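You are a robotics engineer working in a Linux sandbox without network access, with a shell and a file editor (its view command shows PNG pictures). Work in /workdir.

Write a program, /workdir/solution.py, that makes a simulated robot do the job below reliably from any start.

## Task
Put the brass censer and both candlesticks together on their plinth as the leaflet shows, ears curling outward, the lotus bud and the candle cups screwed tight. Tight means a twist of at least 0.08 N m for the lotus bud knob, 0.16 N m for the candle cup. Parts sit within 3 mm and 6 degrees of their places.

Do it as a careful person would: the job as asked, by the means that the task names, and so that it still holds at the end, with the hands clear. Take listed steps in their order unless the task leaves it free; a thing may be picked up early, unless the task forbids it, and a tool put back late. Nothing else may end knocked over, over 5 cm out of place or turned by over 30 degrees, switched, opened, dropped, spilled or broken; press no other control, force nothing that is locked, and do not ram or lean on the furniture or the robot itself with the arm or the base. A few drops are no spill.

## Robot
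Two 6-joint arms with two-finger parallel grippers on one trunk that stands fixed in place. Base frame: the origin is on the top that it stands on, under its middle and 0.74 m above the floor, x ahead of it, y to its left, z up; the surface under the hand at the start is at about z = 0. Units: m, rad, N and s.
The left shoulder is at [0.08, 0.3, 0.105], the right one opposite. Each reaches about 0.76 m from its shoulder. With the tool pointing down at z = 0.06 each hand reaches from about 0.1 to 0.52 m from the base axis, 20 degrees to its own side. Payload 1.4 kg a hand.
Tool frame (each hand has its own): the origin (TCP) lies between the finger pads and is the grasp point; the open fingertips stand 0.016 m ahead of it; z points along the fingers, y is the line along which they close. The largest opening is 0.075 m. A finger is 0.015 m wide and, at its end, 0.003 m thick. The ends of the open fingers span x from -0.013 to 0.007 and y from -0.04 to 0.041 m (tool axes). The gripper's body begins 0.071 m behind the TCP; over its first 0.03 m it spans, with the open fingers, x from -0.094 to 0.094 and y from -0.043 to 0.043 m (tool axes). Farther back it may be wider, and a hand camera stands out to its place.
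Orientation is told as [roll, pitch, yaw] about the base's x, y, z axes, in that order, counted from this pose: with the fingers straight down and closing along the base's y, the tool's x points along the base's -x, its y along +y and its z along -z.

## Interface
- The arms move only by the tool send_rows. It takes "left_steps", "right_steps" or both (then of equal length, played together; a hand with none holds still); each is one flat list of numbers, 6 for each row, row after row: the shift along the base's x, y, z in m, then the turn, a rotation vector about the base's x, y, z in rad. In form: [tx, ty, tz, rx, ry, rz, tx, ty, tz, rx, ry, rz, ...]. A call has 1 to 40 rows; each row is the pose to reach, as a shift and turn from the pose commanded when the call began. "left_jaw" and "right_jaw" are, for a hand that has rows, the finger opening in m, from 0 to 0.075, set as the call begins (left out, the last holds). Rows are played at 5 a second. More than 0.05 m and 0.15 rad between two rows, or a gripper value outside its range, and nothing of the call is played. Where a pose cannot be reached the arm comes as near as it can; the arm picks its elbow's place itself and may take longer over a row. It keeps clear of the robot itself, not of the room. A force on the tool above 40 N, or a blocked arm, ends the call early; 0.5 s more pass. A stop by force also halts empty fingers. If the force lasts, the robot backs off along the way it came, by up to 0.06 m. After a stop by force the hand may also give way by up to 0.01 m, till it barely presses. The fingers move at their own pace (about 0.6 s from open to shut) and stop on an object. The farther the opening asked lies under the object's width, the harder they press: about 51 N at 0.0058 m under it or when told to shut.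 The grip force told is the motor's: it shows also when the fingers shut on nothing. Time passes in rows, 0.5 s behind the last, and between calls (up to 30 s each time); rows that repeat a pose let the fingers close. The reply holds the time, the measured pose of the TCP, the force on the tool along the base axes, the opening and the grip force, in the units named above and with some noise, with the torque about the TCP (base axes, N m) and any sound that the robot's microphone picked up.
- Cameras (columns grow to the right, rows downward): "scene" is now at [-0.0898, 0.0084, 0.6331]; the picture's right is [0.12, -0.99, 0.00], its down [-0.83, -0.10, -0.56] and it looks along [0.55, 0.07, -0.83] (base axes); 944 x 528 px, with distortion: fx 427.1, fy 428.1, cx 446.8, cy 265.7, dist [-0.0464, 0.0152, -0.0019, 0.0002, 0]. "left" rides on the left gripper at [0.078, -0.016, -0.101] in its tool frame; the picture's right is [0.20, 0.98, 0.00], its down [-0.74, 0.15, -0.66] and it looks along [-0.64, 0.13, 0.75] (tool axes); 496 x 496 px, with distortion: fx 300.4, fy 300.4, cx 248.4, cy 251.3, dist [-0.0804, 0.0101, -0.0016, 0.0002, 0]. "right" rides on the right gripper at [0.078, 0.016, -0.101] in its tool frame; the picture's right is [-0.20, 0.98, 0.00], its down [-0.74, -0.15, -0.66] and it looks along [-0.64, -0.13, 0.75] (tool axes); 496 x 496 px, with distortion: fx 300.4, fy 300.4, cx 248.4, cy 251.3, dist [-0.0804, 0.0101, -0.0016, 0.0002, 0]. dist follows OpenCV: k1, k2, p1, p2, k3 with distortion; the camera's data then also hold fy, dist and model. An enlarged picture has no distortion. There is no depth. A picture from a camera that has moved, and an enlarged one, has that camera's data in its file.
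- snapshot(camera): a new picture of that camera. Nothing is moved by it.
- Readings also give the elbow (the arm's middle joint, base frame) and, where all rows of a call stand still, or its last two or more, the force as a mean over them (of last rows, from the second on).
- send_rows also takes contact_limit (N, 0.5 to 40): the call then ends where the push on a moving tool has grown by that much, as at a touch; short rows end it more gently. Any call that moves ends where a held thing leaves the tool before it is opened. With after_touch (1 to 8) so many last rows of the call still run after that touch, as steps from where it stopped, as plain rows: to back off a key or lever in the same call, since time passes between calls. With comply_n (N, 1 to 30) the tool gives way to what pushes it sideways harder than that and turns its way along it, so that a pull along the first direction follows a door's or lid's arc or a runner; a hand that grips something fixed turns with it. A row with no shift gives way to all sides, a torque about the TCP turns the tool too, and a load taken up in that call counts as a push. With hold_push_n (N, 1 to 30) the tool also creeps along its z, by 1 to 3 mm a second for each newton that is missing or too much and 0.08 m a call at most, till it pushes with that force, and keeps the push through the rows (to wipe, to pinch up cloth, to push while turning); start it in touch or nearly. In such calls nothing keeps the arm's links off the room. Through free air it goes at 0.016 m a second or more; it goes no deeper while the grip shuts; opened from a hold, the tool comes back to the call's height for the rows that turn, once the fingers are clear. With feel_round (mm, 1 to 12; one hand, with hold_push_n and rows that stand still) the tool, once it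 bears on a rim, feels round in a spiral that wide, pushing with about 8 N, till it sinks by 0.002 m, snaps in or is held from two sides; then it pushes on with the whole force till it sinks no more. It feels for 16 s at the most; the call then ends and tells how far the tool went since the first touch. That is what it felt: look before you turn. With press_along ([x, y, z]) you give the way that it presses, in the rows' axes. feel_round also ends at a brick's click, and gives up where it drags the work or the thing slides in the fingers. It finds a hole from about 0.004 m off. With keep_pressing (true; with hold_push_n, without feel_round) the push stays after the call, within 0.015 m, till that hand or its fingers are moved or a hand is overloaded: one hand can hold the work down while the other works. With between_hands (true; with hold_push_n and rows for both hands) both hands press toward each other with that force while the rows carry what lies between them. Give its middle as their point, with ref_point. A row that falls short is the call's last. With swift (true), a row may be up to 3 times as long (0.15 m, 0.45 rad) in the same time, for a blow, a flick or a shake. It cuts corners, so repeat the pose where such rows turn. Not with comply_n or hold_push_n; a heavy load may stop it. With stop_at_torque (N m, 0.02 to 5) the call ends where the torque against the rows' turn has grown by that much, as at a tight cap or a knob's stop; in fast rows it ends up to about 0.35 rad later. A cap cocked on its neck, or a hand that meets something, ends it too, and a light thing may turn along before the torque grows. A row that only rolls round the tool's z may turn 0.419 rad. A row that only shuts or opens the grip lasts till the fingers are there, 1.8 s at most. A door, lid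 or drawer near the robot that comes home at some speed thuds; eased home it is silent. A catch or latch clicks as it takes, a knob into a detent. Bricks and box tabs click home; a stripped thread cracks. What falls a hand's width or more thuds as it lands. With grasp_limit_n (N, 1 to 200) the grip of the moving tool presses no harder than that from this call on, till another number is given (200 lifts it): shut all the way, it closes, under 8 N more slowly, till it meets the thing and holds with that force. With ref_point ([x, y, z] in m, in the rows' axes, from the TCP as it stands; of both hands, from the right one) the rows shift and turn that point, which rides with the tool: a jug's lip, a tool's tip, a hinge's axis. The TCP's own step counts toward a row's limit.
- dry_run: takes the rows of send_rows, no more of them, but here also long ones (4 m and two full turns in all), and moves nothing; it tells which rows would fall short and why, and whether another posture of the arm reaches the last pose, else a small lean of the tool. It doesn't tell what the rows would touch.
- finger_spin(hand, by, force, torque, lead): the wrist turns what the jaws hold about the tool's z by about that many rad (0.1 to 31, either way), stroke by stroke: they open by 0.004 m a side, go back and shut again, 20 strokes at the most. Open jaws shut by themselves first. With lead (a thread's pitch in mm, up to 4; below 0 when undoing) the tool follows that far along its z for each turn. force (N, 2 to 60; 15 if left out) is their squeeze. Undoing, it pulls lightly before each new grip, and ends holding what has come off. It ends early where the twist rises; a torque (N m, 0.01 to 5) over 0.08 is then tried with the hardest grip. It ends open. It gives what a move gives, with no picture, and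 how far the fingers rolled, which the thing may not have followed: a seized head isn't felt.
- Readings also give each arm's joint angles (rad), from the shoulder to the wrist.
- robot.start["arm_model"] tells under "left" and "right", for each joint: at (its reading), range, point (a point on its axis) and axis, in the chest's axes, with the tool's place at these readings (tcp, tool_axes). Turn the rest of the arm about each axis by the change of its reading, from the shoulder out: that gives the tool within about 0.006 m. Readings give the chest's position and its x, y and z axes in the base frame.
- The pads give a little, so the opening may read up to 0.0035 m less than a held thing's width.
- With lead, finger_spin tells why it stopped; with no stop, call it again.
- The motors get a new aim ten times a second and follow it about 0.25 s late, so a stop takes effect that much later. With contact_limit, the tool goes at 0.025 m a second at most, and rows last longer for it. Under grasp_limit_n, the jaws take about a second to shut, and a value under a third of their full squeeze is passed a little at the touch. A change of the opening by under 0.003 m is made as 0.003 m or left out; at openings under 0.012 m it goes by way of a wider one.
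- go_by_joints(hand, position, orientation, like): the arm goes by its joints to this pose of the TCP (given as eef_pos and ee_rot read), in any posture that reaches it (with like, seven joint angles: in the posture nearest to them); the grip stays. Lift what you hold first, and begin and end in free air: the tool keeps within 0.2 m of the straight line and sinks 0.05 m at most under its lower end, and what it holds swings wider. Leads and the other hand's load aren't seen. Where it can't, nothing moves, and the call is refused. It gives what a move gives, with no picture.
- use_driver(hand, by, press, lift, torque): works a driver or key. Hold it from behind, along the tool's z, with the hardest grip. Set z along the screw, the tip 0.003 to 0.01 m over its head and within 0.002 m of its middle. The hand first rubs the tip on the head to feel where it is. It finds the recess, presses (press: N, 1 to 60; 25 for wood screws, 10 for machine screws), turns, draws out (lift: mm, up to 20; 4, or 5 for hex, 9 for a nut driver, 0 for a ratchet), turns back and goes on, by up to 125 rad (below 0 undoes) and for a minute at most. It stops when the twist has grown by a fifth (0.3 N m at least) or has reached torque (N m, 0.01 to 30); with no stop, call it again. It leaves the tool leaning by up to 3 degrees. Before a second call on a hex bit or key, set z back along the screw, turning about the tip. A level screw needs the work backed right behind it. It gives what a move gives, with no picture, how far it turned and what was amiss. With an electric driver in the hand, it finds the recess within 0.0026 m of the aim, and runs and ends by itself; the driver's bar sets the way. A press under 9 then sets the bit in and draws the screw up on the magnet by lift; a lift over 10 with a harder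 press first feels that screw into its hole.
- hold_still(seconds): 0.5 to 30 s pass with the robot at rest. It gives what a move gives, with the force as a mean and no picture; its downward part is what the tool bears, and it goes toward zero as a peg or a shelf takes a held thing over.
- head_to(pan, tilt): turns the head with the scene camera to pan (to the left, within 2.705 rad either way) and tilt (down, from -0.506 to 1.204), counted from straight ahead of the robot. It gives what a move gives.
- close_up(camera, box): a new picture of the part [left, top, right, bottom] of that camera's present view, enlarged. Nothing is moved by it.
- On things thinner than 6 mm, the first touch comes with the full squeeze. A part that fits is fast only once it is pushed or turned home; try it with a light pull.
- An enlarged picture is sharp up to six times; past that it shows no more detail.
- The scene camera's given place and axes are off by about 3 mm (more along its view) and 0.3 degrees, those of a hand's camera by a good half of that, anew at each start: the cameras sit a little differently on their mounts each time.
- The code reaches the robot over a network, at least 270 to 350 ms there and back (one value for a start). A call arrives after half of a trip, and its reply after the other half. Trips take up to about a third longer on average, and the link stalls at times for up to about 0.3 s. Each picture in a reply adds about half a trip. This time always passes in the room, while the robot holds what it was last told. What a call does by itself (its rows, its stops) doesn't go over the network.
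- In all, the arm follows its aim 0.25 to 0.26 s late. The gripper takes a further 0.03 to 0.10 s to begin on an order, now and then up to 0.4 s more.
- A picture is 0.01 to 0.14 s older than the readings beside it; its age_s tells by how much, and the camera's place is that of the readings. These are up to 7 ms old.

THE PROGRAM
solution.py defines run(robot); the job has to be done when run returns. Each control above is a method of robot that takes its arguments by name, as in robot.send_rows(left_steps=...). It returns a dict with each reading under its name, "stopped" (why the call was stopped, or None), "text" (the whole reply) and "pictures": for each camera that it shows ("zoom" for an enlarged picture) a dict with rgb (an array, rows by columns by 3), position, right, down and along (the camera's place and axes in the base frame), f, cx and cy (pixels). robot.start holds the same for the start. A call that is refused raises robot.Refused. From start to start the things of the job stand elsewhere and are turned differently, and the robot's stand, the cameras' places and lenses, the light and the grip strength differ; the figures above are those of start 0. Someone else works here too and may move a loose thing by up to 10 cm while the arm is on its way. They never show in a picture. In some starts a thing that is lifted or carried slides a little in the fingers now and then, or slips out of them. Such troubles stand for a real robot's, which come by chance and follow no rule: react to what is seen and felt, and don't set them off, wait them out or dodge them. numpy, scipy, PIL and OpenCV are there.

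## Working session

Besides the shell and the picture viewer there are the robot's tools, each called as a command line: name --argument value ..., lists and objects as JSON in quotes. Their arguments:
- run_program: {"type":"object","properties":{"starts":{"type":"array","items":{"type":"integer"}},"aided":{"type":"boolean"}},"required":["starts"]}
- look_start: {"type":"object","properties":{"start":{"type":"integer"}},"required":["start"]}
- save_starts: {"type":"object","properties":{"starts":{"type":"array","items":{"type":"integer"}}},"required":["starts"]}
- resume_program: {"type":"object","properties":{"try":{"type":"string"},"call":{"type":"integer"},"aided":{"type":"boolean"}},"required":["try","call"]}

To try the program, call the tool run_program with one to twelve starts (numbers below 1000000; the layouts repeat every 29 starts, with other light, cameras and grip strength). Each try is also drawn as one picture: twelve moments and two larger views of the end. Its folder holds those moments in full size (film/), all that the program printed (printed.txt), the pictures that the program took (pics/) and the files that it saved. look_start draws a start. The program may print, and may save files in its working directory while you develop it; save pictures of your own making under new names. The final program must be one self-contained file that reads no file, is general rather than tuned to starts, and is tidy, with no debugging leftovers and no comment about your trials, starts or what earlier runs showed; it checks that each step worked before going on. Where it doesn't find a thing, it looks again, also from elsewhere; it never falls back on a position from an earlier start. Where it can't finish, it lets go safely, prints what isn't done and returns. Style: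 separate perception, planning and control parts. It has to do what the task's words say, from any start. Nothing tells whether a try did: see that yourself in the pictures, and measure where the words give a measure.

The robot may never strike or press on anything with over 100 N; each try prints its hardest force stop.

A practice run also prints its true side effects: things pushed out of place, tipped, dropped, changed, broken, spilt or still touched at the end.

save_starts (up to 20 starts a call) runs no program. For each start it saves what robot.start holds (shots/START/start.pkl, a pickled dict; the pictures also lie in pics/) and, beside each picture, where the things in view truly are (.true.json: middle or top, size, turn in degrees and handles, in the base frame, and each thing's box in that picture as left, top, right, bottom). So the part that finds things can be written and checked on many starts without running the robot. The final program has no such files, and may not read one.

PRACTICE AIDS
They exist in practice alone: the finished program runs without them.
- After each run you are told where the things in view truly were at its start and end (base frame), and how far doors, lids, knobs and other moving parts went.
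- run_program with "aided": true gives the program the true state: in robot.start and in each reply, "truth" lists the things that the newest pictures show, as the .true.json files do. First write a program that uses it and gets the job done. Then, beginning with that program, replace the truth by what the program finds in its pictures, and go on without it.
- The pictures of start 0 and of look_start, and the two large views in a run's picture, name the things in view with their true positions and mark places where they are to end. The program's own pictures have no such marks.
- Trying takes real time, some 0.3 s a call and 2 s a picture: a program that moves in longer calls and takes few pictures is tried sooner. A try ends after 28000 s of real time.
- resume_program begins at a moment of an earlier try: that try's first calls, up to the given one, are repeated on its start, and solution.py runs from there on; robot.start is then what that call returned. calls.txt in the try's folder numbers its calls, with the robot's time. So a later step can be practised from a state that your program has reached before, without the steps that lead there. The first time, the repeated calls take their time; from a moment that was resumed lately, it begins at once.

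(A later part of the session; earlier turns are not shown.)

```bash
cd /workdir && cat src/56_planner.py src/23_scene.py
```

```text
# =============================================================================
# Planning: the next move
# =============================================================================

def parked(arm):
    """Joint angles with the hand out to its side, above all parts."""
    heading = 1.3 * arm.sign
    return arm.backward(tool_pose([*arm.base[:2] + 0.34 * turn(2, heading)[:2, 0], 0.27], heading, 0.7))


def best_lookout(arm, lens, mount, eye, places, weights, scene, rng):
    """The raised posture in which the head (at eye) and the hand's camera see the most weight of places.

    Returns that weight, the posture, and the weight of each place as the head sees it.
    """
    q = rng.uniform([-2.2, -1.2, 0.8, 0, 0.3, -1.9], [2.2, 0.9, 2.9, 1.45, 2.8, 1.9], (6000, 6))
    tools = arm.forward(q)
    q = q[(abs(tools[:, 2, 3] - scene.floor() - 0.1) < 0.06) & (tools[:, 2, 2] < -0.5) & (tools[:, 0, 3] > 0)]
    q = q[arm.margin(q) > 0.08][:400]
    q = q[clearance(arm, q, WIDE_OPEN, scene.things(), floor=scene.floor()) > 0.025][:150]
    lens, choices = copy.copy(lens), [(0.0, parked(arm), weights)]
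    for angles in q:
        frames = arm.true_frames(angles)
        bodies, lens.pose = robot_bodies(arm.side, frames, WIDE_OPEN), frames[6] @ mount
        by_head = weights * ~hidden(eye, places, bodies, 8 * MM)
        seen = np.maximum(0.7 * by_head, weights * well_seen(lens, places, bodies[3:])).sum()
        choices.append((seen, angles, by_head))
    return max(choices, key=lambda choice: choice[0])


def best_watch(arm, lens, mount, width, subjects, things, rival, busy, floor, rng):
    """The posture in which an idle hand's camera best shows some bodies; None if none does.

    It is to look level, and across the sight of the other hand's camera at rival. busy has the
    other arm's bodies in each posture that it is to take; the first is the one to see past.
    """
    point = subjects[0].pose[:3, 3]
    q = rng.uniform([-1.5, -1.0, 0.6, -0.6, 0.3, -1.9], [2.4, 1.3, 2.8, 1.45, 2.8, 1.9], (40000, 6))
    tools = arm.forward(q)
    local, sights = apply(inverse(tools @ mount), point), point - apply(tools, mount[:3, 3])
    merits = (norm(np.cross(unit(sights), unit(point - rival))) * norm(unit(sights)[:, :2])
              / (1 + (norm(sights) / 0.45) ** 4))
    merits *= ((norm(local[:, :2]) < 0.6 * local[:, 2]) & (norm(tools[:, :2, 3] - point[:2]) > 0.13)
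               & (tools[:, 2, 3] > 0.1) & (tools[:, 2, 2] < -0.3) & (tools[:, 0, 3] > 0.05) & (arm.margin(q) > 0.08))
    kept = np.argsort(-merits * rng.uniform(0.3, 1, len(q)))[:400]
    kept = kept[merits[kept] > 0]
    kept = kept[clearance(arm, q[kept], width, things + subjects + sum(busy, []), floor=floor) > 0.034][:40]
    choices = [(0.03, None)]
    for index in kept:
        frames = arm.true_frames(q[index])
        view = lens.zoomed(frames[6] @ mount, point, 0.16)
        others = subjects + things + busy[0] + robot_bodies(arm.side, frames, width)[:3]
        outlines = [Outline(view, body, [other for other in others if other is not body], 120) for body in subjects]
        shares = [min(1.0, 1.4 * len(outline) / outline.whole) for outline in outlines]
        choices.append((merits[index] * shares[0] * shares[1] ** 0.5, q[index]))
    return max(choices, key=lambda choice: choice[0])[1]


class Move:
    """A part is taken with a grasp, to go to a seat; with no seat, to a place where it lies better."""

    def __init__(self, part, grasp, seat, cost=0.0):
        self.part, self.grasp, self.seat, self.cost, self.tries = part, grasp, seat, cost, 0


class Planner:
    """Chooses which part goes next, with which hand and grasp, and by what way."""

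    EASY, HARD, DETOUR = 7.0, 13.0, 3.0

    def __init__(self, arms, scene, rng):
        self.arms, self.scene, self.rng = arms, scene, rng
        self.shunned, self.missed = [], collections.Counter()

    @contextlib.contextmanager
    def trying(self, side, tool):
        """Shuns a hand's tool pose from now on if there is trouble with it."""
        self.shunned.append((side, tool))
        yield
        self.shunned.pop()

    @contextlib.contextmanager
    def trying_in_air(self, hold):
        """Makes a hold dearer for handovers from now on if there is trouble with it."""
        self.missed[hold] += 1
        yield
        self.missed[hold] -= 1

    def in_air(self, grasps):
        """The grasps that reach far enough around a part to take it from the other hand."""
        return [Grasp(grasp.side, grasp.hold, grasp.pose, grasp.cost + 2 * self.missed[grasp.hold])
                for grasp in grasps if grasp.hold.depth > 3 * MM]

    def spot(self, shape, pose, rise, without=(), **details):
        others = {OTHER[side]: robot_bodies(side, arm.frames(parked(arm)), WIDE_OPEN)
                  for side, arm in self.arms.items()}
        return Spot(shape, pose, rise, self.scene.things(without), others, shunned=self.shunned, **details)

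    def source(self, part, strict=1.0):
        spot = self.spot(part.shape, part.pose, 35 * MM, [part], part=part, strict=strict)
        spot.rise = max([spot.rise] + [body.box[:, 2].max() - part.pose[2, 3] + HOVER for body in spot.brushed])
        return spot

    def target(self, seat, without=(), strict=1.0):
        return self.spot(seat.shape, seat.pose, seat.entry + HOVER, without, seat=seat, strict=strict)

    def blocks(self, part, seat):
        """Whether a loose part is in the way of what goes into a seat."""
        poses = np.array([seat.raised(height) for height in np.linspace(0, seat.entry + HOVER, 4)])
        return gaps_between([(poses, seat.shape.clusters[0], 0.0)], [part]).min() < 2 * MM

    def next_move(self, seats):
        """The first move toward filling one of the seats, which all take the same shape."""
        parts = [part for part in self.scene.loose if part.shape is seats[0].shape]
        for part in self.scene.loose:
            if blocked := [seat for seat in seats if self.blocks(part, seat)]:
                parts, seats = [part], [seat for seat in blocked if seat.shape is part.shape]
        if not parts:
            raise Trouble(f"no {seats[0].shape.name} is to be seen")
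        sources, target = [self.source(part) for part in parts], functools.cache(self.target)
        pairs = [(source, target(seat, (source.part,) * int(norm(source.pose[:2, 3] - seat.pose[:2, 3]) < 0.16)))
                 for source in sources for seat in seats]
        direct = {pair: direct_grasp(self.arms, *pair) for pair in pairs}
        cost = {(a, b): direct[a, b].cost if direct[a, b] else 20 + 5 * norm(a.pose[:3, 3] - b.pose[:3, 3])
                for a, b in pairs}

        def with_twin(pair):
            return 1.001 * cost[pair] + sum(cost[a, b] for a, b in pairs if a is not pair[0] and b.seat is not pair[1].seat)

        moves = []
        for source, target in sorted(pairs, key=with_twin):
            grasp = direct[source, target]
            moves.append(grasp and Move(source.part, grasp, target.seat, grasp.cost))
            if not grasp or grasp.cost > self.EASY:
                moves.append(self.by_relay(source, target))
                if not moves[-1] or moves[-1].cost > self.HARD:
                    moves.append(self.by_handover(source, target))
            if (move := cheapest(moves)) and move.cost < self.HARD:
                return move
        move = cheapest(moves + [self.out_of_a_corner(part, seats) for part in parts])
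        if not move:
            raise Trouble(f"no hand can get at the {parts[0].shape.name}")
        return move

    def out_of_a_corner(self, part, seats):
        """A move that only sees to getting hold of a part, however narrowly."""
        source = self.source(part, 0.35)
        grasps = [grasp for arm in self.arms.values() for grasp in source.grasps(arm)]
        seat = min(seats, key=lambda seat: norm(seat.pose[:2, 3] - part.pose[:2, 3]), default=None)
        extra = self.HARD * (1 + part.times_taken + source.snug)
        return cheapest([Move(part, grasp, seat, grasp.cost + extra + self.rng.random()) for grasp in grasps])

    def by_relay(self, source, target):
        """A move to a place on the table where the part stands, or lies as now, and can be gripped anew."""
        if source.shape is EAR:
            return None
        users = [[arm for arm in self.arms.values() if np.isfinite(spot.table(arm)).any()] for spot in (source, target)]
        lying = [rest for rest in source.shape.rests if abs(rest[2, 2] - source.pose[2, 2]) < 0.1 < 1 - abs(rest[2, 2])]
        places, best = self.free_places(source.part, users)[:10] if all(users) else (), None
        for rest, place in itertools.product([np.eye(4)] + lying[:1], places):
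            for pose in source.shape.turned(rest, 60 * DEG):
                seat = Seat(source.shape, offset=shift(*place) @ pose)
                first = direct_grasp(self.arms, source, self.target(seat, [source.part]))
                second = first and direct_grasp(self.arms, self.spot(source.shape, seat.pose, 35 * MM, [source.part]),
                                                target)
                if second:
                    best = cheapest([best, Move(source.part, first, seat, first.cost + second.cost + self.DETOUR)])
            if best and best.cost < self.EASY + self.DETOUR:
                break
        return best

    @staticmethod
    def ways_to_pass(part, ways):
        """The bud leaves little room for two hands, so it is passed only when setting it down has not helped."""
        return ways if part.shape is not KNOB or part.times_taken > 2 else []

    def by_handover(self, source, target):
        """A move that passes the part from hand to hand, once if that will do."""
        things = self.scene.things([source.part])
        for way in self.ways_to_pass(source.part, [self.pass_once] + [self.pass_twice] * 2):
            if handover := cheapest([way(source.grasps(arm), target, things, 2 * LEAST_GAP) for arm in self.arms.values()]):
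                return Move(source.part, handover.giving, target.seat, handover.cost + self.DETOUR)
        return None

    def handover(self, grip, seat):
        """The next handover that the gripped part needs to reach a seat; None if repeated draws find none."""
        givings, things = [Grasp(grip.side, grip.hold, inverse(grip.pose))], self.scene.things()
        targets = self.target(seat), self.target(seat, strict=0.6)
        ways = self.ways_to_pass(grip.part, [self.pass_once] * 3 + [self.pass_twice] * 4)
        return next(filter(None, (way(givings, target, things, LEAST_GAP) for target in targets for way in ways)), None)

    def pass_once(self, givings, target, things, room):
        """The best handover from one of a hand's grasps to one that serves at the target."""
        takings = self.in_air(target.grasps(self.arms[OTHER[givings[0].side]])) if givings else []
        return cheapest(handovers(self.arms, givings, takings, things, room, self.rng))

    def pass_twice(self, givings, target, things, room):
        """The best handover after which the part can be handed back in a grasp that serves at the target."""
        takings = self.in_air(target.grasps(self.arms[givings[0].side])) if givings else []
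        if not takings:
            return None
        pairs = roomy_pairs(givings, self.in_air(free_grasps(target.shape, OTHER[givings[0].side])), room, self.rng)
        between = list(dict.fromkeys(taking for _, taking, _ in pairs))
        onward = handovers(self.arms, between, takings, things, 2 * LEAST_GAP, self.rng)
        between = [Grasp(back.giving.side, back.giving.hold, back.giving.pose, back.cost) for back in onward]
        return cheapest(handovers(self.arms, givings, between, things, room, self.rng))

    def free_places(self, part, users):
        """Places on the table with room for a part, well apart; first those handy to an arm of each group."""
        places = level_grid((0.05, 0.52), (-0.7, 0.7), 0.02, 0.0).reshape(-1, 3)
        places = places[(places[:, :2] @ self.scene.table[:, :2].T + self.scene.table[:, 2]).max(1) < 0]
        room = np.min([body.shape.distance(apply(inverse(body.pose), places + 0.015 * UP))
                       for body in self.scene.things([part]) + [POST_BODY]], 0) - part.shape.high[0]
        costs = (0.03 / np.maximum(room, MM)) ** 2
        for arms in users:
            costs += np.min([((norm(places[:, :2] - arm.base[:2]) - 0.35) / 0.15) ** 4 for arm in arms], 0)
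        chosen = []
        for index in np.argsort(costs):
            if room[index] > 0.012 and all(norm(places[index] - other) > 0.05 for other in chosen):
                chosen.append(places[index])
        return chosen

    def place_to_rest(self, grip):
        """A seat on the table where the gripped part can be left: as it stands or lies, or else as it is held."""
        shape, arm = grip.part.shape, self.arms[grip.side]
        places = self.free_places(grip.part, [[arm], [arm], [self.arms[OTHER[grip.side]]]])[:12]
        held = [tool_pose([0, 0, 0], 0, tilt) @ turn(2, roll) @ grip.pose for tilt in (0, 0.5, 1) for roll in (0, 1.5, -1.5)]
        held = [shift(*-apply(pose, shape.centre)[:2], -apply(pose, shape.corners)[:, 2].min()) @ pose for pose in held]
        lying, held = (sorted(rests, key=lambda rest: apply(rest, shape.centre)[2]) for rests in (shape.rests, held))
        rests = lying[:2] + [np.eye(4)] if shape is EAR else [np.eye(4)] + lying[:2]
        for rest, place in itertools.product(rests + held, places):
            for pose in self.rng.permutation(shape.turned(rest, 30 * DEG)):
                seat = Seat(shape, offset=shift(*place) @ pose)
                room = gaps_between([(seat.pose[None], shape.clusters[0], 0.0)], self.scene.things())[0]
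                if room > 0.01 and self.target(seat).spin_for(arm, grip):
                    return seat
        raise Trouble(f"there is no place to set the {shape.name} down")

    def stroke(self, seat, press, longest):
        spot = self.spot(seat.shape, seat.pose, 0.0, [seat.part])
        return cheapest([best_stroke(arm, spot, press, longest) for arm in self.arms.values()])


# =============================================================================
# Models: the state of the work
# =============================================================================

class Body:
    """A shape at a pose, with the covariance of that pose; for a body in a hand, of its pose in that hand."""

    hand, times_taken = None, 0

    def __init__(self, shape, pose, doubt=None):
        self.shape, self.pose, self.doubt = shape, pose, doubt
        self.shown = self.support = self.evidence = 0.0
        self.borne_out = np.zeros(0)

    @property
    def middle(self):
        return apply(self.pose, self.shape.middle)

    @property
    def box(self):
        return apply(self.pose, self.shape.box)


def post_under(part):
    """The piece of the ear block that a part stands in, as a list of one or none."""
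    if part.shape is not EAR or lean_of(part.pose) > 15 * DEG or part.pose[2, 3] > 15 * MM:
        return []
    return [Body(EAR_POST, standing(*part.pose[:2, 3], 0, yaw_of(part.pose)))]


class Seat:
    """A place for a part: on the part in a base seat, or with no base on the table.

    entry is how far the part goes into or onto its base, the last of it by a thread, if any.
    twist (N m) is how tight it is screwed.
    """

    def __init__(self, shape, base=None, offset=np.eye(4), entry=0.0, thread=0.0, twist=0.0):
        self.shape, self.base, self.offset, self.entry = shape, base, offset, entry
        self.thread, self.twist = thread, twist
        self.part, self.tight = None, False

    @property
    def pose(self):
        return self.raised(0.0)

    def raised(self, height):
        return (self.base.part.pose if self.base else np.eye(4)) @ shift(z=height) @ self.offset

    @property
    def play(self):
        """How far off a part may be and still go in."""
        return 1.4 * MM if self.base and self.base.shape is PLINTH else 0.8 * MM

    @property
    def done(self):
        return self.part is not None and (self.tight or not self.twist)

    def rests_on(self, other):
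        return self is other or (self.base is not None and self.base.rests_on(other))

    def error(self, part):
        """How far a part is from this seat: sideways, in height, and in angle."""
        local = inverse(self.pose) @ part.pose
        period = self.shape.period
        yaw = abs((yaw_of(local) + period / 2) % period - period / 2) if period else 0.0
        return norm(local[:2, 3]), local[2, 3], max(lean_of(local), yaw)

    def takes(self, part):
        """Whether a part sits here; a screwed one may still be at the start of its thread."""
        aside, height, angle = self.error(part)
        upright = lean_of(part.pose) < (2.2 if self.base.shape is PLINTH else 5) * DEG
        return aside < 5 * MM and -3 * MM < height < 2.2 * MM + self.thread and angle < 6 * DEG and upright


def leaflet_steps(plinth):
    """The seats of the finished set, in the steps that the leaflet shows."""
    feet = [Seat(FOOT, plinth, shift(sign * RING_OFFSET, 0, PLINTH_TOP), 5 * MM) for sign in (-1, 1)]
    stand = Seat(STAND, plinth, shift(z=PLINTH_TOP), 5 * MM)
    bowl = Seat(BOWL, stand, shift(z=45 * MM), 10 * MM)
    lid = Seat(LID, bowl, shift(z=68 * MM), 7 * MM)
    knob = Seat(KNOB, lid, shift(z=35 * MM), 8 * MM, 6.2 * MM, 0.08)
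    ears = [Seat(EAR, bowl, turn(2, side) @ shift(SOCKET_OFFSET, 0, 29.5 * MM), 22 * MM) for side in (0, np.pi)]
    on_rods = [[Seat(shape, foot, shift(z=height * MM), FOOT.high[2] - height * MM, *screw) for foot in feet]
               for shape, height, *screw in ((STEM, 35.7), (PAN, 85.7), (NECK, 101.7), (CUP, 139.7, 4.2 * MM, 0.16))]
    return [[stand], feet, [bowl], [lid], [knob], ears] + on_rods


class Grip:
    """A part in one hand: the hold that it is gripped by, and its pose in the tool's frame.

    anchor is that pose as it was best measured since the part last slid, and anchored_by how well.
    """

    anchor, anchored_by = None, 0

    def __init__(self, side, part, hold, pose):
        self.side, self.part, self.hold, self.pose = side, part, hold, pose

    @property
    def bite(self):
        """How far the part reaches in between the pads."""
        x, y, z = apply(self.pose, self.part.shape.clusters[0][2]).T
        inward = np.min([FINGER_END - z, 7 * MM - x, x + 7 * MM + 0.8 * (FINGER_END - z)], 0)
        return inward[abs(y) > self.hold.width / 2 - 2.5 * MM].max(initial=0.0)


class Scene:
    """What is known of the things on the table."""

    def __init__(self):
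        self.plinth = Seat(PLINTH)
        self.steps = leaflet_steps(self.plinth)
        self.seats = sum(self.steps, [])
        self.loose, self.fixtures, self.grip = [], [], None
        self.table = None

    def note_table(self):
        """Takes the area between the things found and the robot's stand as sure to be table."""
        points = [body.middle[:2] for body in self.things()] + [(0, 0.3), (0, -0.3)]
        self.table = ConvexHull(points).equations

    def parts(self):
        """All parts that are known, wherever they are."""
        return self.loose + [seat.part for seat in self.seats if seat.part] + ([self.grip.part] if self.grip else [])

    def things(self, without=()):
        """Everything known that stands on the table."""
        bodies = self.loose + self.fixtures + [seat.part for seat in [self.plinth] + self.seats if seat.part]
        return [body for body in sum(map(post_under, self.loose), bodies) if body not in without]

    def shortage(self, shape):
        return sum(seat.shape is shape for seat in self.seats) - sum(part.shape is shape for part in self.parts())

    def missing(self):
        return [shape for shape in PARTS if self.shortage(shape) > 0]

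    def floor(self):
        """How high a hand has to stay for parts whose places are not known."""
        return max((shape.high[2] for shape in self.missing()), default=0.0)

    def pending(self):
        """The unfinished seats of the first unfinished step."""
        steps = ([seat for seat in step if not seat.done] for step in self.steps)
        return next((step for step in steps if step), [])

    def stack(self, base):
        """The parts in a seat and on top of it."""
        return [seat.part for seat in [self.plinth] + self.seats if seat.part and seat.rests_on(base)]

    def carry(self, seat, change):
        """Moves a seat's part by a change in the base frame, with the censer or candlestick that it belongs to."""
        root = seat
        while root.base not in (None, self.plinth):
            root = root.base
        for part in self.stack(root):
            part.pose = nudge(part.pose, difference(change @ part.pose, part.pose))

    def fill(self, seat, part):
        """Notes that a part sits in a seat."""
        self.forget(part)
        if seat.base is None:
            self.loose.append(part)
            return
        local = inverse(seat.pose) @ part.pose
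        play = local[:2, 3] * (seat.base is self.plinth)
        seat.part, part.pose = part, seat.pose @ standing(*play, max(local[2, 3], 0) * (seat.twist > 0), yaw_of(local))

    def forget(self, part):
        """Notes that a part, and all that sat on it, is no longer where it was."""
        self.loose = [body for body in self.loose if body is not part]
        if self.grip and self.grip.part is part:
            self.grip = None
        for base in [seat for seat in self.seats if seat.part is part]:
            for seat in self.seats:
                if seat.rests_on(base):
                    seat.part = None
```

```bash
cd /workdir && cat src/75_hands.py src/80_job.py
```

```text
# =============================================================================
# Control: taking, seating and screwing
# =============================================================================

class Hands:
    """The work at the parts. engaged tells which hands are at one, with the hold that each uses."""

    STAND_OFF = 0.12
    LIGHT_PRESS, FIRM_PRESS = 3.0, 16.0
    TAPS = np.array([(0, 0), (0, 0), (1.4, 0), (-1.4, 0), (0, 1.4), (0, -1.4)])

    def __init__(self, driver, scene, mover, lookout, planner):
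        self.driver, self.scene, self.mover, self.lookout, self.planner = driver, scene, mover, lookout, planner
        self.engaged, self.free_height = {}, None

    def glide(self, side, pose, *arguments, **options):
        self.mover.check(side, self.driver.glide(side, pose, *arguments, **options))

    def approach(self, side, tool, jaw=None):
        """Takes a hand to a pose, and looks from a way off whether things still stand as known."""
        arm = self.driver.arms[side]
        route = self.mover.route(side, arm.solve(tool, 0.0, self.driver.payload[side]), jaw or 0.0)
        far = np.flatnonzero(norm(arm.forward(route)[:, :3, 3] - tool[:3, 3]) > self.STAND_OFF)
        pause = min(far[-1] + 1, len(route) - 1) if len(far) else 0
        if pause:
            self.mover.follow(side, route[:pause], jaw and min(jaw, self.driver.width(side)))
        if self.lookout.review(side, tool[:3, 3]):
            raise Trouble("things have been moved")
        self.mover.follow(side, route[pause:], jaw)

    def enter(self, grasp, tool):
        """Brings the open fingers around a part from in front of it."""
        side = grasp.side
        if norm(apply(inverse(tool), self.driver.pose(side)[:3, 3])[:2]) > 5 * MM:
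            self.glide(side, self.mover.backed_off(side, tool))
        self.engaged[side] = grasp.hold
        self.glide(side, tool @ shift(z=-12 * MM))
        for _ in range(3):
            self.glide(side, tool, 0.006)
            if norm(difference(self.driver.pose(side), tool)[:3]) < 1.8 * MM:
                break

    def check_width(self, side, hold, name):
        log("  shut", self.driver.width(side), self.driver.readings[side + "_gripper_force"])  #D
        if abs(self.driver.width(side) + MM - hold.width) > 4.5 * MM:
            raise Trouble(f"the fingers have not shut on the {name}")

    def shut_on(self, part, grasp):
        """Grips a measured part; returns the grip."""
        side, tool = grasp.side, part.pose @ grasp.pose
        self.enter(grasp, tool)
        log("  at grasp", mm(difference(self.driver.pose(side), tool)))  #D
        pose = inverse(self.driver.pose(side)) @ part.pose
        self.mover.check(side, self.driver.set_jaw(side, 0.0))
        self.check_width(side, grasp.hold, part.shape.name)
        pose[1, 3] -= apply(pose, grasp.hold.point)[1]
        self.driver.load_point[side] = apply(pose, part.shape.centre)
        return Grip(side, part, grasp.hold, pose)

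    def open_and_leave(self, side):
        """Takes all force off a part, opens the fingers, and backs off along them."""
        here, hold = self.driver.pose(side), self.engaged.pop(side)
        self.driver.trim[side] = np.zeros(6)
        self.driver.glide(side, here, learn=False, payload=0.0)
        self.driver.set_jaw(side, hold.parting)
        self.glide(side, self.mover.backed_off(side, here), learn=False)

    def get_clear(self):
        """Takes the hands away from the parts that they are at; a gripped part is lifted free."""
        for side in list(self.engaged):
            if self.mover.grip(side):
                here = self.driver.pose(side)
                del self.engaged[side]
                self.glide(side, shift(z=max(self.free_height - here[2, 3], 0)) @ here, 0.006,
                           payload=self.scene.grip.part.shape.mass)
            else:
                self.open_and_leave(side)

    def take(self, move):
        """Picks a loose part up."""
        part, grasp, side = move.part, move.grasp, move.grasp.side
        self.mover.park(OTHER[side])
        with self.planner.trying(side, part.pose @ grasp.pose):
            self.approach(side, self.mover.backed_off(side, part.pose @ grasp.pose), grasp.hold.opening)
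            self.lookout.locate(part)
            spot, tool = self.planner.source(part), part.pose @ grasp.pose
            if not np.isfinite(spot.costs(self.driver.arms[side], grasp.hold, tool[None], strict=0.2)[0]):
                raise Trouble(f"the {part.shape.name} needs another grasp")
            if not self.driver.can_reach(side, [tool, shift(z=spot.rise) @ tool]):
                raise Trouble(f"the {side} hand does not get at the {part.shape.name} this way")
            grip = self.shut_on(part, grasp)
            self.scene.forget(part)
            self.scene.fixtures += post_under(part)
            part.times_taken += 1
            self.scene.grip, self.free_height = grip, tool[2, 3] + spot.rise
            self.glide(side, shift(z=spot.rise) @ tool, 0.008, payload=part.shape.mass)
            log("  lifted", mm(difference(self.driver.pose(side), shift(z=spot.rise) @ tool)), self.driver.width(side))  #D
            self.lookout.measure_grip()
            self.mend_slide(grip, spot)
            if spot.snug:
                self.shed_block(grip, spot, tool)
            del self.engaged[side]

    def mend_slide(self, grip, spot):
        """If a part slid in the fingers as it was lifted: lifts it higher, or sets it back if it is barely held."""
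        side, here = grip.side, self.driver.pose(grip.side)
        *aside, lift = (grip.part.pose - spot.pose)[:3, 3]
        if lift > spot.rise - 7 * MM:
            return
        log("SLID", np.round(aside, 4), round(lift, 4), round(grip.bite, 4))  #D
        in_line = norm(np.array(aside)) < 3 * MM or lift < 0.018 or not spot.snug
        if in_line and (grip.bite < 5 * MM or (spot.snug and lift < 0.018)):
            self.glide(side, shift(z=-max(lift, 0)) @ here, 0.004, learn=False)
            grip.part.pose = spot.pose
            self.scene.fill(Seat(spot.shape), grip.part)
            raise Trouble(f"the {spot.shape.name} slid in the fingers")
        self.free_height = here[2, 3] + spot.rise - lift
        self.glide(side, shift(z=spot.rise - lift) @ here, 0.006)

    def shed_block(self, grip, spot, tool):
        """If the light block has come up with an ear, sets it down again and rocks the ear out of it."""
        side, mouth = grip.side, standing(*spot.pose[:2, 3], EAR_POST.high[2] / 2, yaw_of(spot.pose))
        for rocking in 3 * DEG, 6 * DEG, None:
            if not self.lookout.block_hangs(grip):
                return
            self.glide(side, tool, 0.006, learn=False)
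            if rocking:
                heights = np.arange(0, 0.024, 0.0008)
                angles = rocking * np.sin(heights / 0.0008 * np.pi / 3)
                lifts = np.array([shift(z=height) for height in heights])
                poses = lifts @ mouth @ turn(0, angles) @ turn(1, angles / 2) @ inverse(mouth) @ tool
                arm = self.driver.arms[side]
                self.mover.check(side, self.driver.trace(side, poses[arm.margin(arm.solve(poses)) > 0]))
                self.glide(side, shift(z=spot.rise) @ tool, 0.008)
        grip.part.pose = spot.pose
        self.scene.fill(Seat(EAR), grip.part)
        raise Trouble("the ear sticks in its block")

    def hand_over(self, handover):
        """Passes the gripped part to the other hand."""
        giver, taking, part = self.scene.grip.side, handover.taking, self.scene.grip.part
        self.mover.park(taking.side)
        self.mover.travel(giver, self.driver.arms[giver].solve(handover.tool))
        self.lookout.measure_grip()
        before = self.driver.arms[taking.side].solve(part.pose @ taking.pose @ shift(z=-BACK_OFF))
        self.mover.travel(taking.side, before, taking.hold.opening)
        with self.planner.trying_in_air(taking.hold):
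            grip = self.shut_on(self.lookout.sight_offered(taking.side), taking)
        self.engaged[giver], grip.part = self.scene.grip.hold, part
        self.scene.grip = grip
        del self.engaged[taking.side]
        self.glide(taking.side, self.driver.pose(taking.side), learn=False, payload=part.shape.mass)
        self.open_and_leave(giver)
        self.lookout.measure_grip()

    def put(self, seat, spin, sweep):
        """Brings the gripped part to a seat, lowers it home, and lets it go."""
        grip, side = self.scene.grip, self.scene.grip.side
        arm = self.driver.arms[side]

        def tool(height, aside=(0, 0)):
            return seat.raised(height) @ shift(*aside) @ turn(2, spin) @ inverse(grip.pose)

        arrivals = np.array([tool(seat.entry + height) for height in (26 * MM, 20 * MM, 14 * MM, HOVER)])
        self.mover.park(OTHER[side])
        q = arm.solve(arrivals)
        roomy = (arm.margin(q) > JOINT_MARGIN) & (self.mover.gaps(side, np.nan_to_num(q)) > LEAST_GAP)
        with self.planner.trying(side, tool(0)):
            self.approach(side, arrivals[np.argmax(roomy) if roomy.any() else -1])
        if seat.base:
            ways = [tool(seat.entry + 3 * MM), tool(0), tool(0) @ shift(z=-BACK_OFF)]
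            ways += [seat.pose @ turn(2, spin - share * sweep) @ inverse(grip.pose) for share in (0.5, 1) if seat.twist]
            self.lookout.watch(seat, Body(seat.shape, ways[0] @ grip.pose), side, ways)
        self.lookout.measure_grip(seat if seat.base else None)
        if not np.isfinite(self.planner.target(seat).costs(arm, grip.hold, tool(0)[None], strict=0.2)[0]):
            raise Trouble(f"the {seat.shape.name} has shifted in the fingers")
        self.engaged[side], self.free_height = grip.hold, tool(seat.entry + HOVER)[2, 3]
        for aside in self.TAPS * seat.play:
            if seat.base:
                self.line_up(seat, functools.partial(tool, aside=aside))
            if self.lower(seat, functools.partial(tool, aside=aside)):
                break
            self.glide(side, tool(seat.entry + 5 * MM), 0.006, learn=False, payload=seat.shape.mass)
        else:
            raise Trouble(f"the {seat.shape.name} does not go into its seat")
        grip.part.pose = self.driver.pose(side) @ grip.pose
        self.scene.fill(seat, grip.part)
        seat.tight = False
        if seat.twist:
            self.turn(seat, Grasp(side, grip.hold, inverse(grip.pose)), spin, spin - sweep, self.LIGHT_PRESS)
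        self.open_and_leave(side)
        if seat.base:
            self.lookout.inspect(seat)
        else:
            self.lookout.locate(grip.part)

    def line_up(self, seat, tool):
        """Holds the gripped part just over its seat, until the pictures show it in line."""
        grip, side = self.scene.grip, self.scene.grip.side

        def miss():
            return difference(self.driver.pose(side) @ grip.pose, tool(seat.entry) @ grip.pose)

        self.glide(side, tool(seat.entry + 6 * MM), 0.004)
        for _ in range(4):
            for height in (4 * MM, 2.5 * MM, 2.5 * MM, 2.5 * MM, 2.5 * MM):
                if miss()[2] < 4.5 * MM and norm(miss()[:2]) < 0.75 * seat.play:
                    break
                self.glide(side, tool(seat.entry + height), 0.004)
                log("   settle", mm(miss()))  #D
            self.lookout.measure_grip(seat)
            log("  miss", mm(miss()), self.driver.width(side))  #D
            if norm(miss()[:2]) < seat.play and norm(miss()[3:]) < 1.5 * DEG:
                return

    def lower(self, seat, tool):
        """Lowers the gripped part. Returns whether it went home, or onto its thread."""
        grip, side = self.scene.grip, self.scene.grip.side

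        def height():
            return (self.driver.pose(side) @ grip.pose)[2, 3] - seat.pose[2, 3]

        for stage in np.arange(seat.entry - 7 * MM, 5 * MM, -30 * MM):
            self.glide(side, tool(stage), 0.003 if stage > seat.entry - 0.01 else 0.006, learn=False)
            log("  down", round(stage / MM), mm(difference(self.driver.pose(side), tool(stage))))  #D
            if height() > stage + 4.5 * MM:
                return False
        self.glide(side, tool(seat.thread - 2 * MM), 0.004, learn=False, payload=-0.1, late=True)
        log("  home", mm(difference(self.driver.pose(side), tool(seat.thread))), self.driver.readings[side + "_wrist_force"])  #D
        if not seat.base or seat.entry > 20 * MM:
            return not seat.base or -5 * MM < height() < 5.5 * MM
        self.lookout.measure_grip(seat)
        log("  depth", (np.array(seat.error(grip.part)) / [MM, MM, DEG]).round(1), round(lean_of(grip.part.pose) / DEG, 1))  #D
        corners = apply(inverse(seat.pose) @ grip.part.pose, seat.shape.corners[seat.shape.corners[:, 2] == 0])
        return height() < seat.thread + 1.1 * MM if seat.thread else corners[:, 2].max() < seat.entry - 2 * MM

    def stroke_poses(self, seat, grasp, azimuths):
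        return seat.raised(seat.error(seat.part)[1]) @ turn(2, azimuths) @ grasp.pose

    def turn(self, seat, grasp, begin, end, press, limit=None):
        """Shuts on a screwed part and turns it clockwise, pressing down.

        With a limit (N m) the turn ends where the twist reaches it. Returns whether it did.
        """
        side, load = grasp.side, -press / GRAVITY
        self.driver.load_point[side] = apply(inverse(grasp.pose), grasp.hold.point)
        start = self.stroke_poses(seat, grasp, np.full(6, begin))
        loads = np.interp(range(6), (2, 5), (self.driver.payload[side], load))
        self.mover.check(side, self.driver.trace(side, start, loads, jaw=0.0))
        self.check_width(side, grasp.hold, seat.shape.name)
        azimuths = np.linspace(begin, end, int((begin - end) / (0.05 if limit else 0.125)) + 2)[1:]
        stopped = self.driver.trace(side, self.stroke_poses(seat, grasp, azimuths), stop_at_torque=limit or 0.7)
        local = inverse(seat.pose) @ self.driver.pose(side) @ inverse(grasp.pose)
        log("  turn", press, limit, round(begin / DEG), round(end / DEG), round(wrap(yaw_of(local) - end) / DEG), (local[:3, 3] / MM).round(1), round(lean_of(local) / DEG, 1), stopped, self.driver.readings[side + "_wrist_force"], self.driver.readings[side + "_moment"], self.driver.width(side))  #D
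        turned = wrap(begin - yaw_of(local))
        sunk = min(max(turned, 0) / (2 * np.pi) * PITCH, max(seat.error(seat.part)[1], 0))
        seat.part.pose = seat.part.pose @ shift(z=-sunk)
        if stopped and not (limit and "torque" in stopped):
            self.mover.check(side, stopped)
        return bool(stopped) and turned < 25 * DEG

    def come_round(self, seat, stroke, azimuth):
        """Lets a screwed part go, and takes the open hand around it to an azimuth."""
        grasp, side = stroke.grasp, stroke.grasp.side
        middle = (stroke.begin + stroke.end) / 2
        now = middle + wrap(yaw_of(inverse(seat.pose) @ self.driver.pose(side) @ inverse(grasp.pose)) - middle)
        if self.driver.payload[side]:
            loads = np.linspace(self.driver.payload[side], 0, 3)[1:]
            self.mover.check(side, self.driver.trace(side, self.stroke_poses(seat, grasp, np.full(2, now)), loads))
        azimuths = np.r_[[now] * 3, np.linspace(now, azimuth, int(abs(azimuth - now) / 0.13) + 2)[1:], azimuth]
        self.mover.check(side, self.driver.trace(side, self.stroke_poses(seat, grasp, azimuths), jaw=grasp.hold.opening))

    @contextlib.contextmanager
    def around(self, seat, press, longest):
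        """Keeps open fingers around a screwed part for a while; gives the stroke that they are to make."""
        stroke = self.planner.stroke(seat, press, longest)
        if stroke is None:
            raise Trouble(f"no hand can turn the {seat.shape.name}")
        grasp, side = stroke.grasp, stroke.grasp.side
        log("STROKE", side, press, round(np.arccos(-grasp.pose[2, 2]) / DEG), (np.array([stroke.entry, stroke.begin, stroke.end]) / DEG).round(), round(stroke.cost, 1))  #D
        self.mover.park(OTHER[side])
        tools = self.stroke_poses(seat, grasp, np.r_[stroke.entry, np.linspace(stroke.begin, stroke.end, 4)])
        with self.planner.trying(side, tools[0]):
            self.approach(side, self.mover.backed_off(side, tools[0]), grasp.hold.opening)
            self.lookout.watch(seat, seat.part, side, tools)
            self.lookout.inspect(seat)
            self.enter(grasp, self.stroke_poses(seat, grasp, stroke.entry))
            yield stroke
            self.come_round(seat, stroke, stroke.entry)
            self.open_and_leave(side)

    def run_down(self, seat):
        """Screws a part down lightly, until it is seen to sit on its base."""
        with self.around(seat, self.LIGHT_PRESS, 10) as stroke:
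            each, idle = (stroke.begin - stroke.end) / (2 * np.pi) * PITCH, 0
            while (height := seat.error(seat.part)[1]) > 0.5 * MM and idle < 2:
                count = int(min(6, np.ceil(height / each)))
                for _ in range(count):
                    self.come_round(seat, stroke, stroke.begin)
                    self.turn(seat, stroke.grasp, stroke.begin, stroke.end, self.LIGHT_PRESS * (1 + idle))
                self.come_round(seat, stroke, stroke.entry)
                self.lookout.inspect(seat)
                idle += height - seat.error(seat.part)[1] < 0.3 * count * each
        if height > seat.thread - MM:
            self.scene.fill(Seat(seat.shape), seat.part)
        if height > 1.5 * MM:
            raise Trouble(f"the {seat.shape.name} does not screw down")

    def tighten(self, seat):
        """Screws a part home, pressing so that what it sits on bears the twist, until that is felt twice."""
        if seat.error(seat.part)[1] > 0.8 * MM:
            self.run_down(seat)
        felt = 0
        with self.around(seat, self.FIRM_PRESS, 5) as stroke:
            for _ in range(12):
                self.come_round(seat, stroke, stroke.begin)
                held = self.turn(seat, stroke.grasp, stroke.begin, stroke.end, self.FIRM_PRESS, 1.3 * seat.twist)
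                felt = felt + 1 if held else max(felt - 0.5, 0)
                if felt >= 2:
                    self.come_round(seat, stroke, stroke.begin)
                    self.turn(seat, stroke.grasp, stroke.begin, stroke.end, self.FIRM_PRESS, 2.2 * seat.twist)
                    break
        self.lookout.inspect(seat)
        seat.tight = felt >= 2 and seat.error(seat.part)[1] < 1.2 * MM
        if not seat.tight:
            raise Trouble(f"the {seat.shape.name} is not felt to be tight")


# =============================================================================
# The job
# =============================================================================

class Job:
    """Works through the leaflet's steps, always from what the scene is seen to be."""

    TRIES_FOR_A_STEP = 24
    TRIES_WITH_A_GRIP = 7

    def __init__(self, robot):
        rng = np.random.default_rng(0)
        self.driver, self.scene = Driver(robot), Scene()
        self.mover = Mover(self.driver, self.scene, rng)
        self.lookout = Lookout(self.driver, self.scene, self.mover, rng)
        self.planner = Planner(self.driver.arms, self.scene, rng)
        self.hands = Hands(self.driver, self.scene, self.mover, self.lookout, self.planner)
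        self.move, self.sought = None, []

    def assemble(self):
        tries, troubles = collections.Counter(), 0
        while seats := self.scene.pending() or self.final_check():
            tries[seats[0].shape] += 1
            try:
                if troubles:
                    self.recover(troubles)
                self.advance(seats)
                troubles = 0
            except (Trouble, np.linalg.LinAlgError) as trouble:
                log("TROUBLE", trouble)  #D
                troubles += 1
                if tries[seats[0].shape] > self.TRIES_FOR_A_STEP:
                    raise Trouble(str(trouble)) from trouble
            if tries[seats[0].shape] > 2 * self.TRIES_FOR_A_STEP:
                raise Trouble(f"the {seats[0].shape.name} cannot be brought to its seat")
            checkpoint(self)  #D

    def advance(self, seats):
        """Does the next piece of work toward finishing the seats of one step."""
        if self.scene.grip:
            return self.deliver(self.scene.grip, self.move)
        missing = self.scene.missing()
        if missing and (missing != self.sought or seats[0].shape in missing):
            self.lookout.search()
            self.sought = self.scene.missing()
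            if self.scene.pending() != seats:
                return None
        for seat in seats:
            if seat.part:
                return self.hands.tighten(seat)
        self.move = self.planner.next_move(seats)
        log("MOVE", self.move.part.shape.name, self.move.part.pose[:3, 3].round(3), self.move.grasp.side, self.move.part.shape.holds.index(self.move.grasp.hold), round(np.arccos(-self.move.grasp.pose[2, 2]) / DEG), round(self.move.grasp.cost, 1), self.move.seat and (bool(self.move.seat.base), self.move.seat.pose[:3, 3].round(3)))  #D
        return self.hands.take(self.move)

    def deliver(self, grip, move):
        """Brings the gripped part to its seat, by way of the other hand if need be; else sets it down."""
        move.tries += 1
        arm, seat = self.driver.arms[grip.side], move.seat
        if seat and (seat.base is None or seat.base.part) and move.tries <= self.TRIES_WITH_A_GRIP:
            if spin := self.planner.target(seat).spin_for(arm, grip):
                return self.hands.put(seat, *spin)
            if handover := self.planner.handover(grip, seat):
                log("HANDOVER", round(handover.cost, 1), grip.part.shape.holds.index(handover.taking.hold), handover.tool[:3, 3].round(3))  #D
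                return self.hands.hand_over(handover)
        return self.set_down(grip)

    def set_down(self, grip):
        seat = self.planner.place_to_rest(grip)
        log("SET DOWN", seat.pose[:3, 3].round(3))  #D
        self.hands.put(seat, *self.planner.target(seat).spin_for(self.driver.arms[grip.side], grip))

    def recover(self, troubles):
        """Gets the hands clear after trouble; if it lasts, looks at everything anew."""
        self.hands.get_clear()
        if troubles > 1:
            if not self.scene.grip:
                for side in SIDES:
                    self.mover.rise(side)
                    self.mover.park(side)
            self.lookout.check_plinth()
            for direction in self.lookout.HEAD_SEARCH:
                self.lookout.scan(self.driver.turn_head(*direction))

    def final_check(self):
        """Parks the arms and looks the set over. Returns the seats that need more work."""
        with contextlib.suppress(Trouble):
            self.hands.get_clear()
            for side in SIDES:
                self.mover.park(side)
            self.lookout.scan(self.lookout.face(self.scene.plinth.part.middle, 150) or self.driver.snapshot("scene"))
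        return self.scene.pending()

    def let_go(self):
        """Leaves whatever is held on the table, and parks the arms."""
        with contextlib.suppress(Trouble):
            self.hands.get_clear()
        for _ in range(3):
            with contextlib.suppress(Trouble):
                if self.scene.grip:
                    self.set_down(self.scene.grip)
        for side in SIDES:
            with contextlib.suppress(Trouble):
                self.hands.get_clear()
                self.mover.park(side)

    def undone(self):
        return [f"{seat.shape.name} not {'tight' if seat.part else 'in place'}" for seat in self.scene.seats if not seat.done]


def run(robot):
    robot = Recorder(robot)  #D
    job = Job(robot)
    try:
        job.lookout.survey()
        after_survey(job)  #D
        job.assemble()
        print("The censer and both candlesticks are assembled on the plinth.")
    except Trouble as trouble:
        job.let_go()
        print(f"Stopped: {trouble}. Not done: {', '.join(job.undone())}.")
    log("END", job.undone(), "cpu", time.process_time())  #D
```

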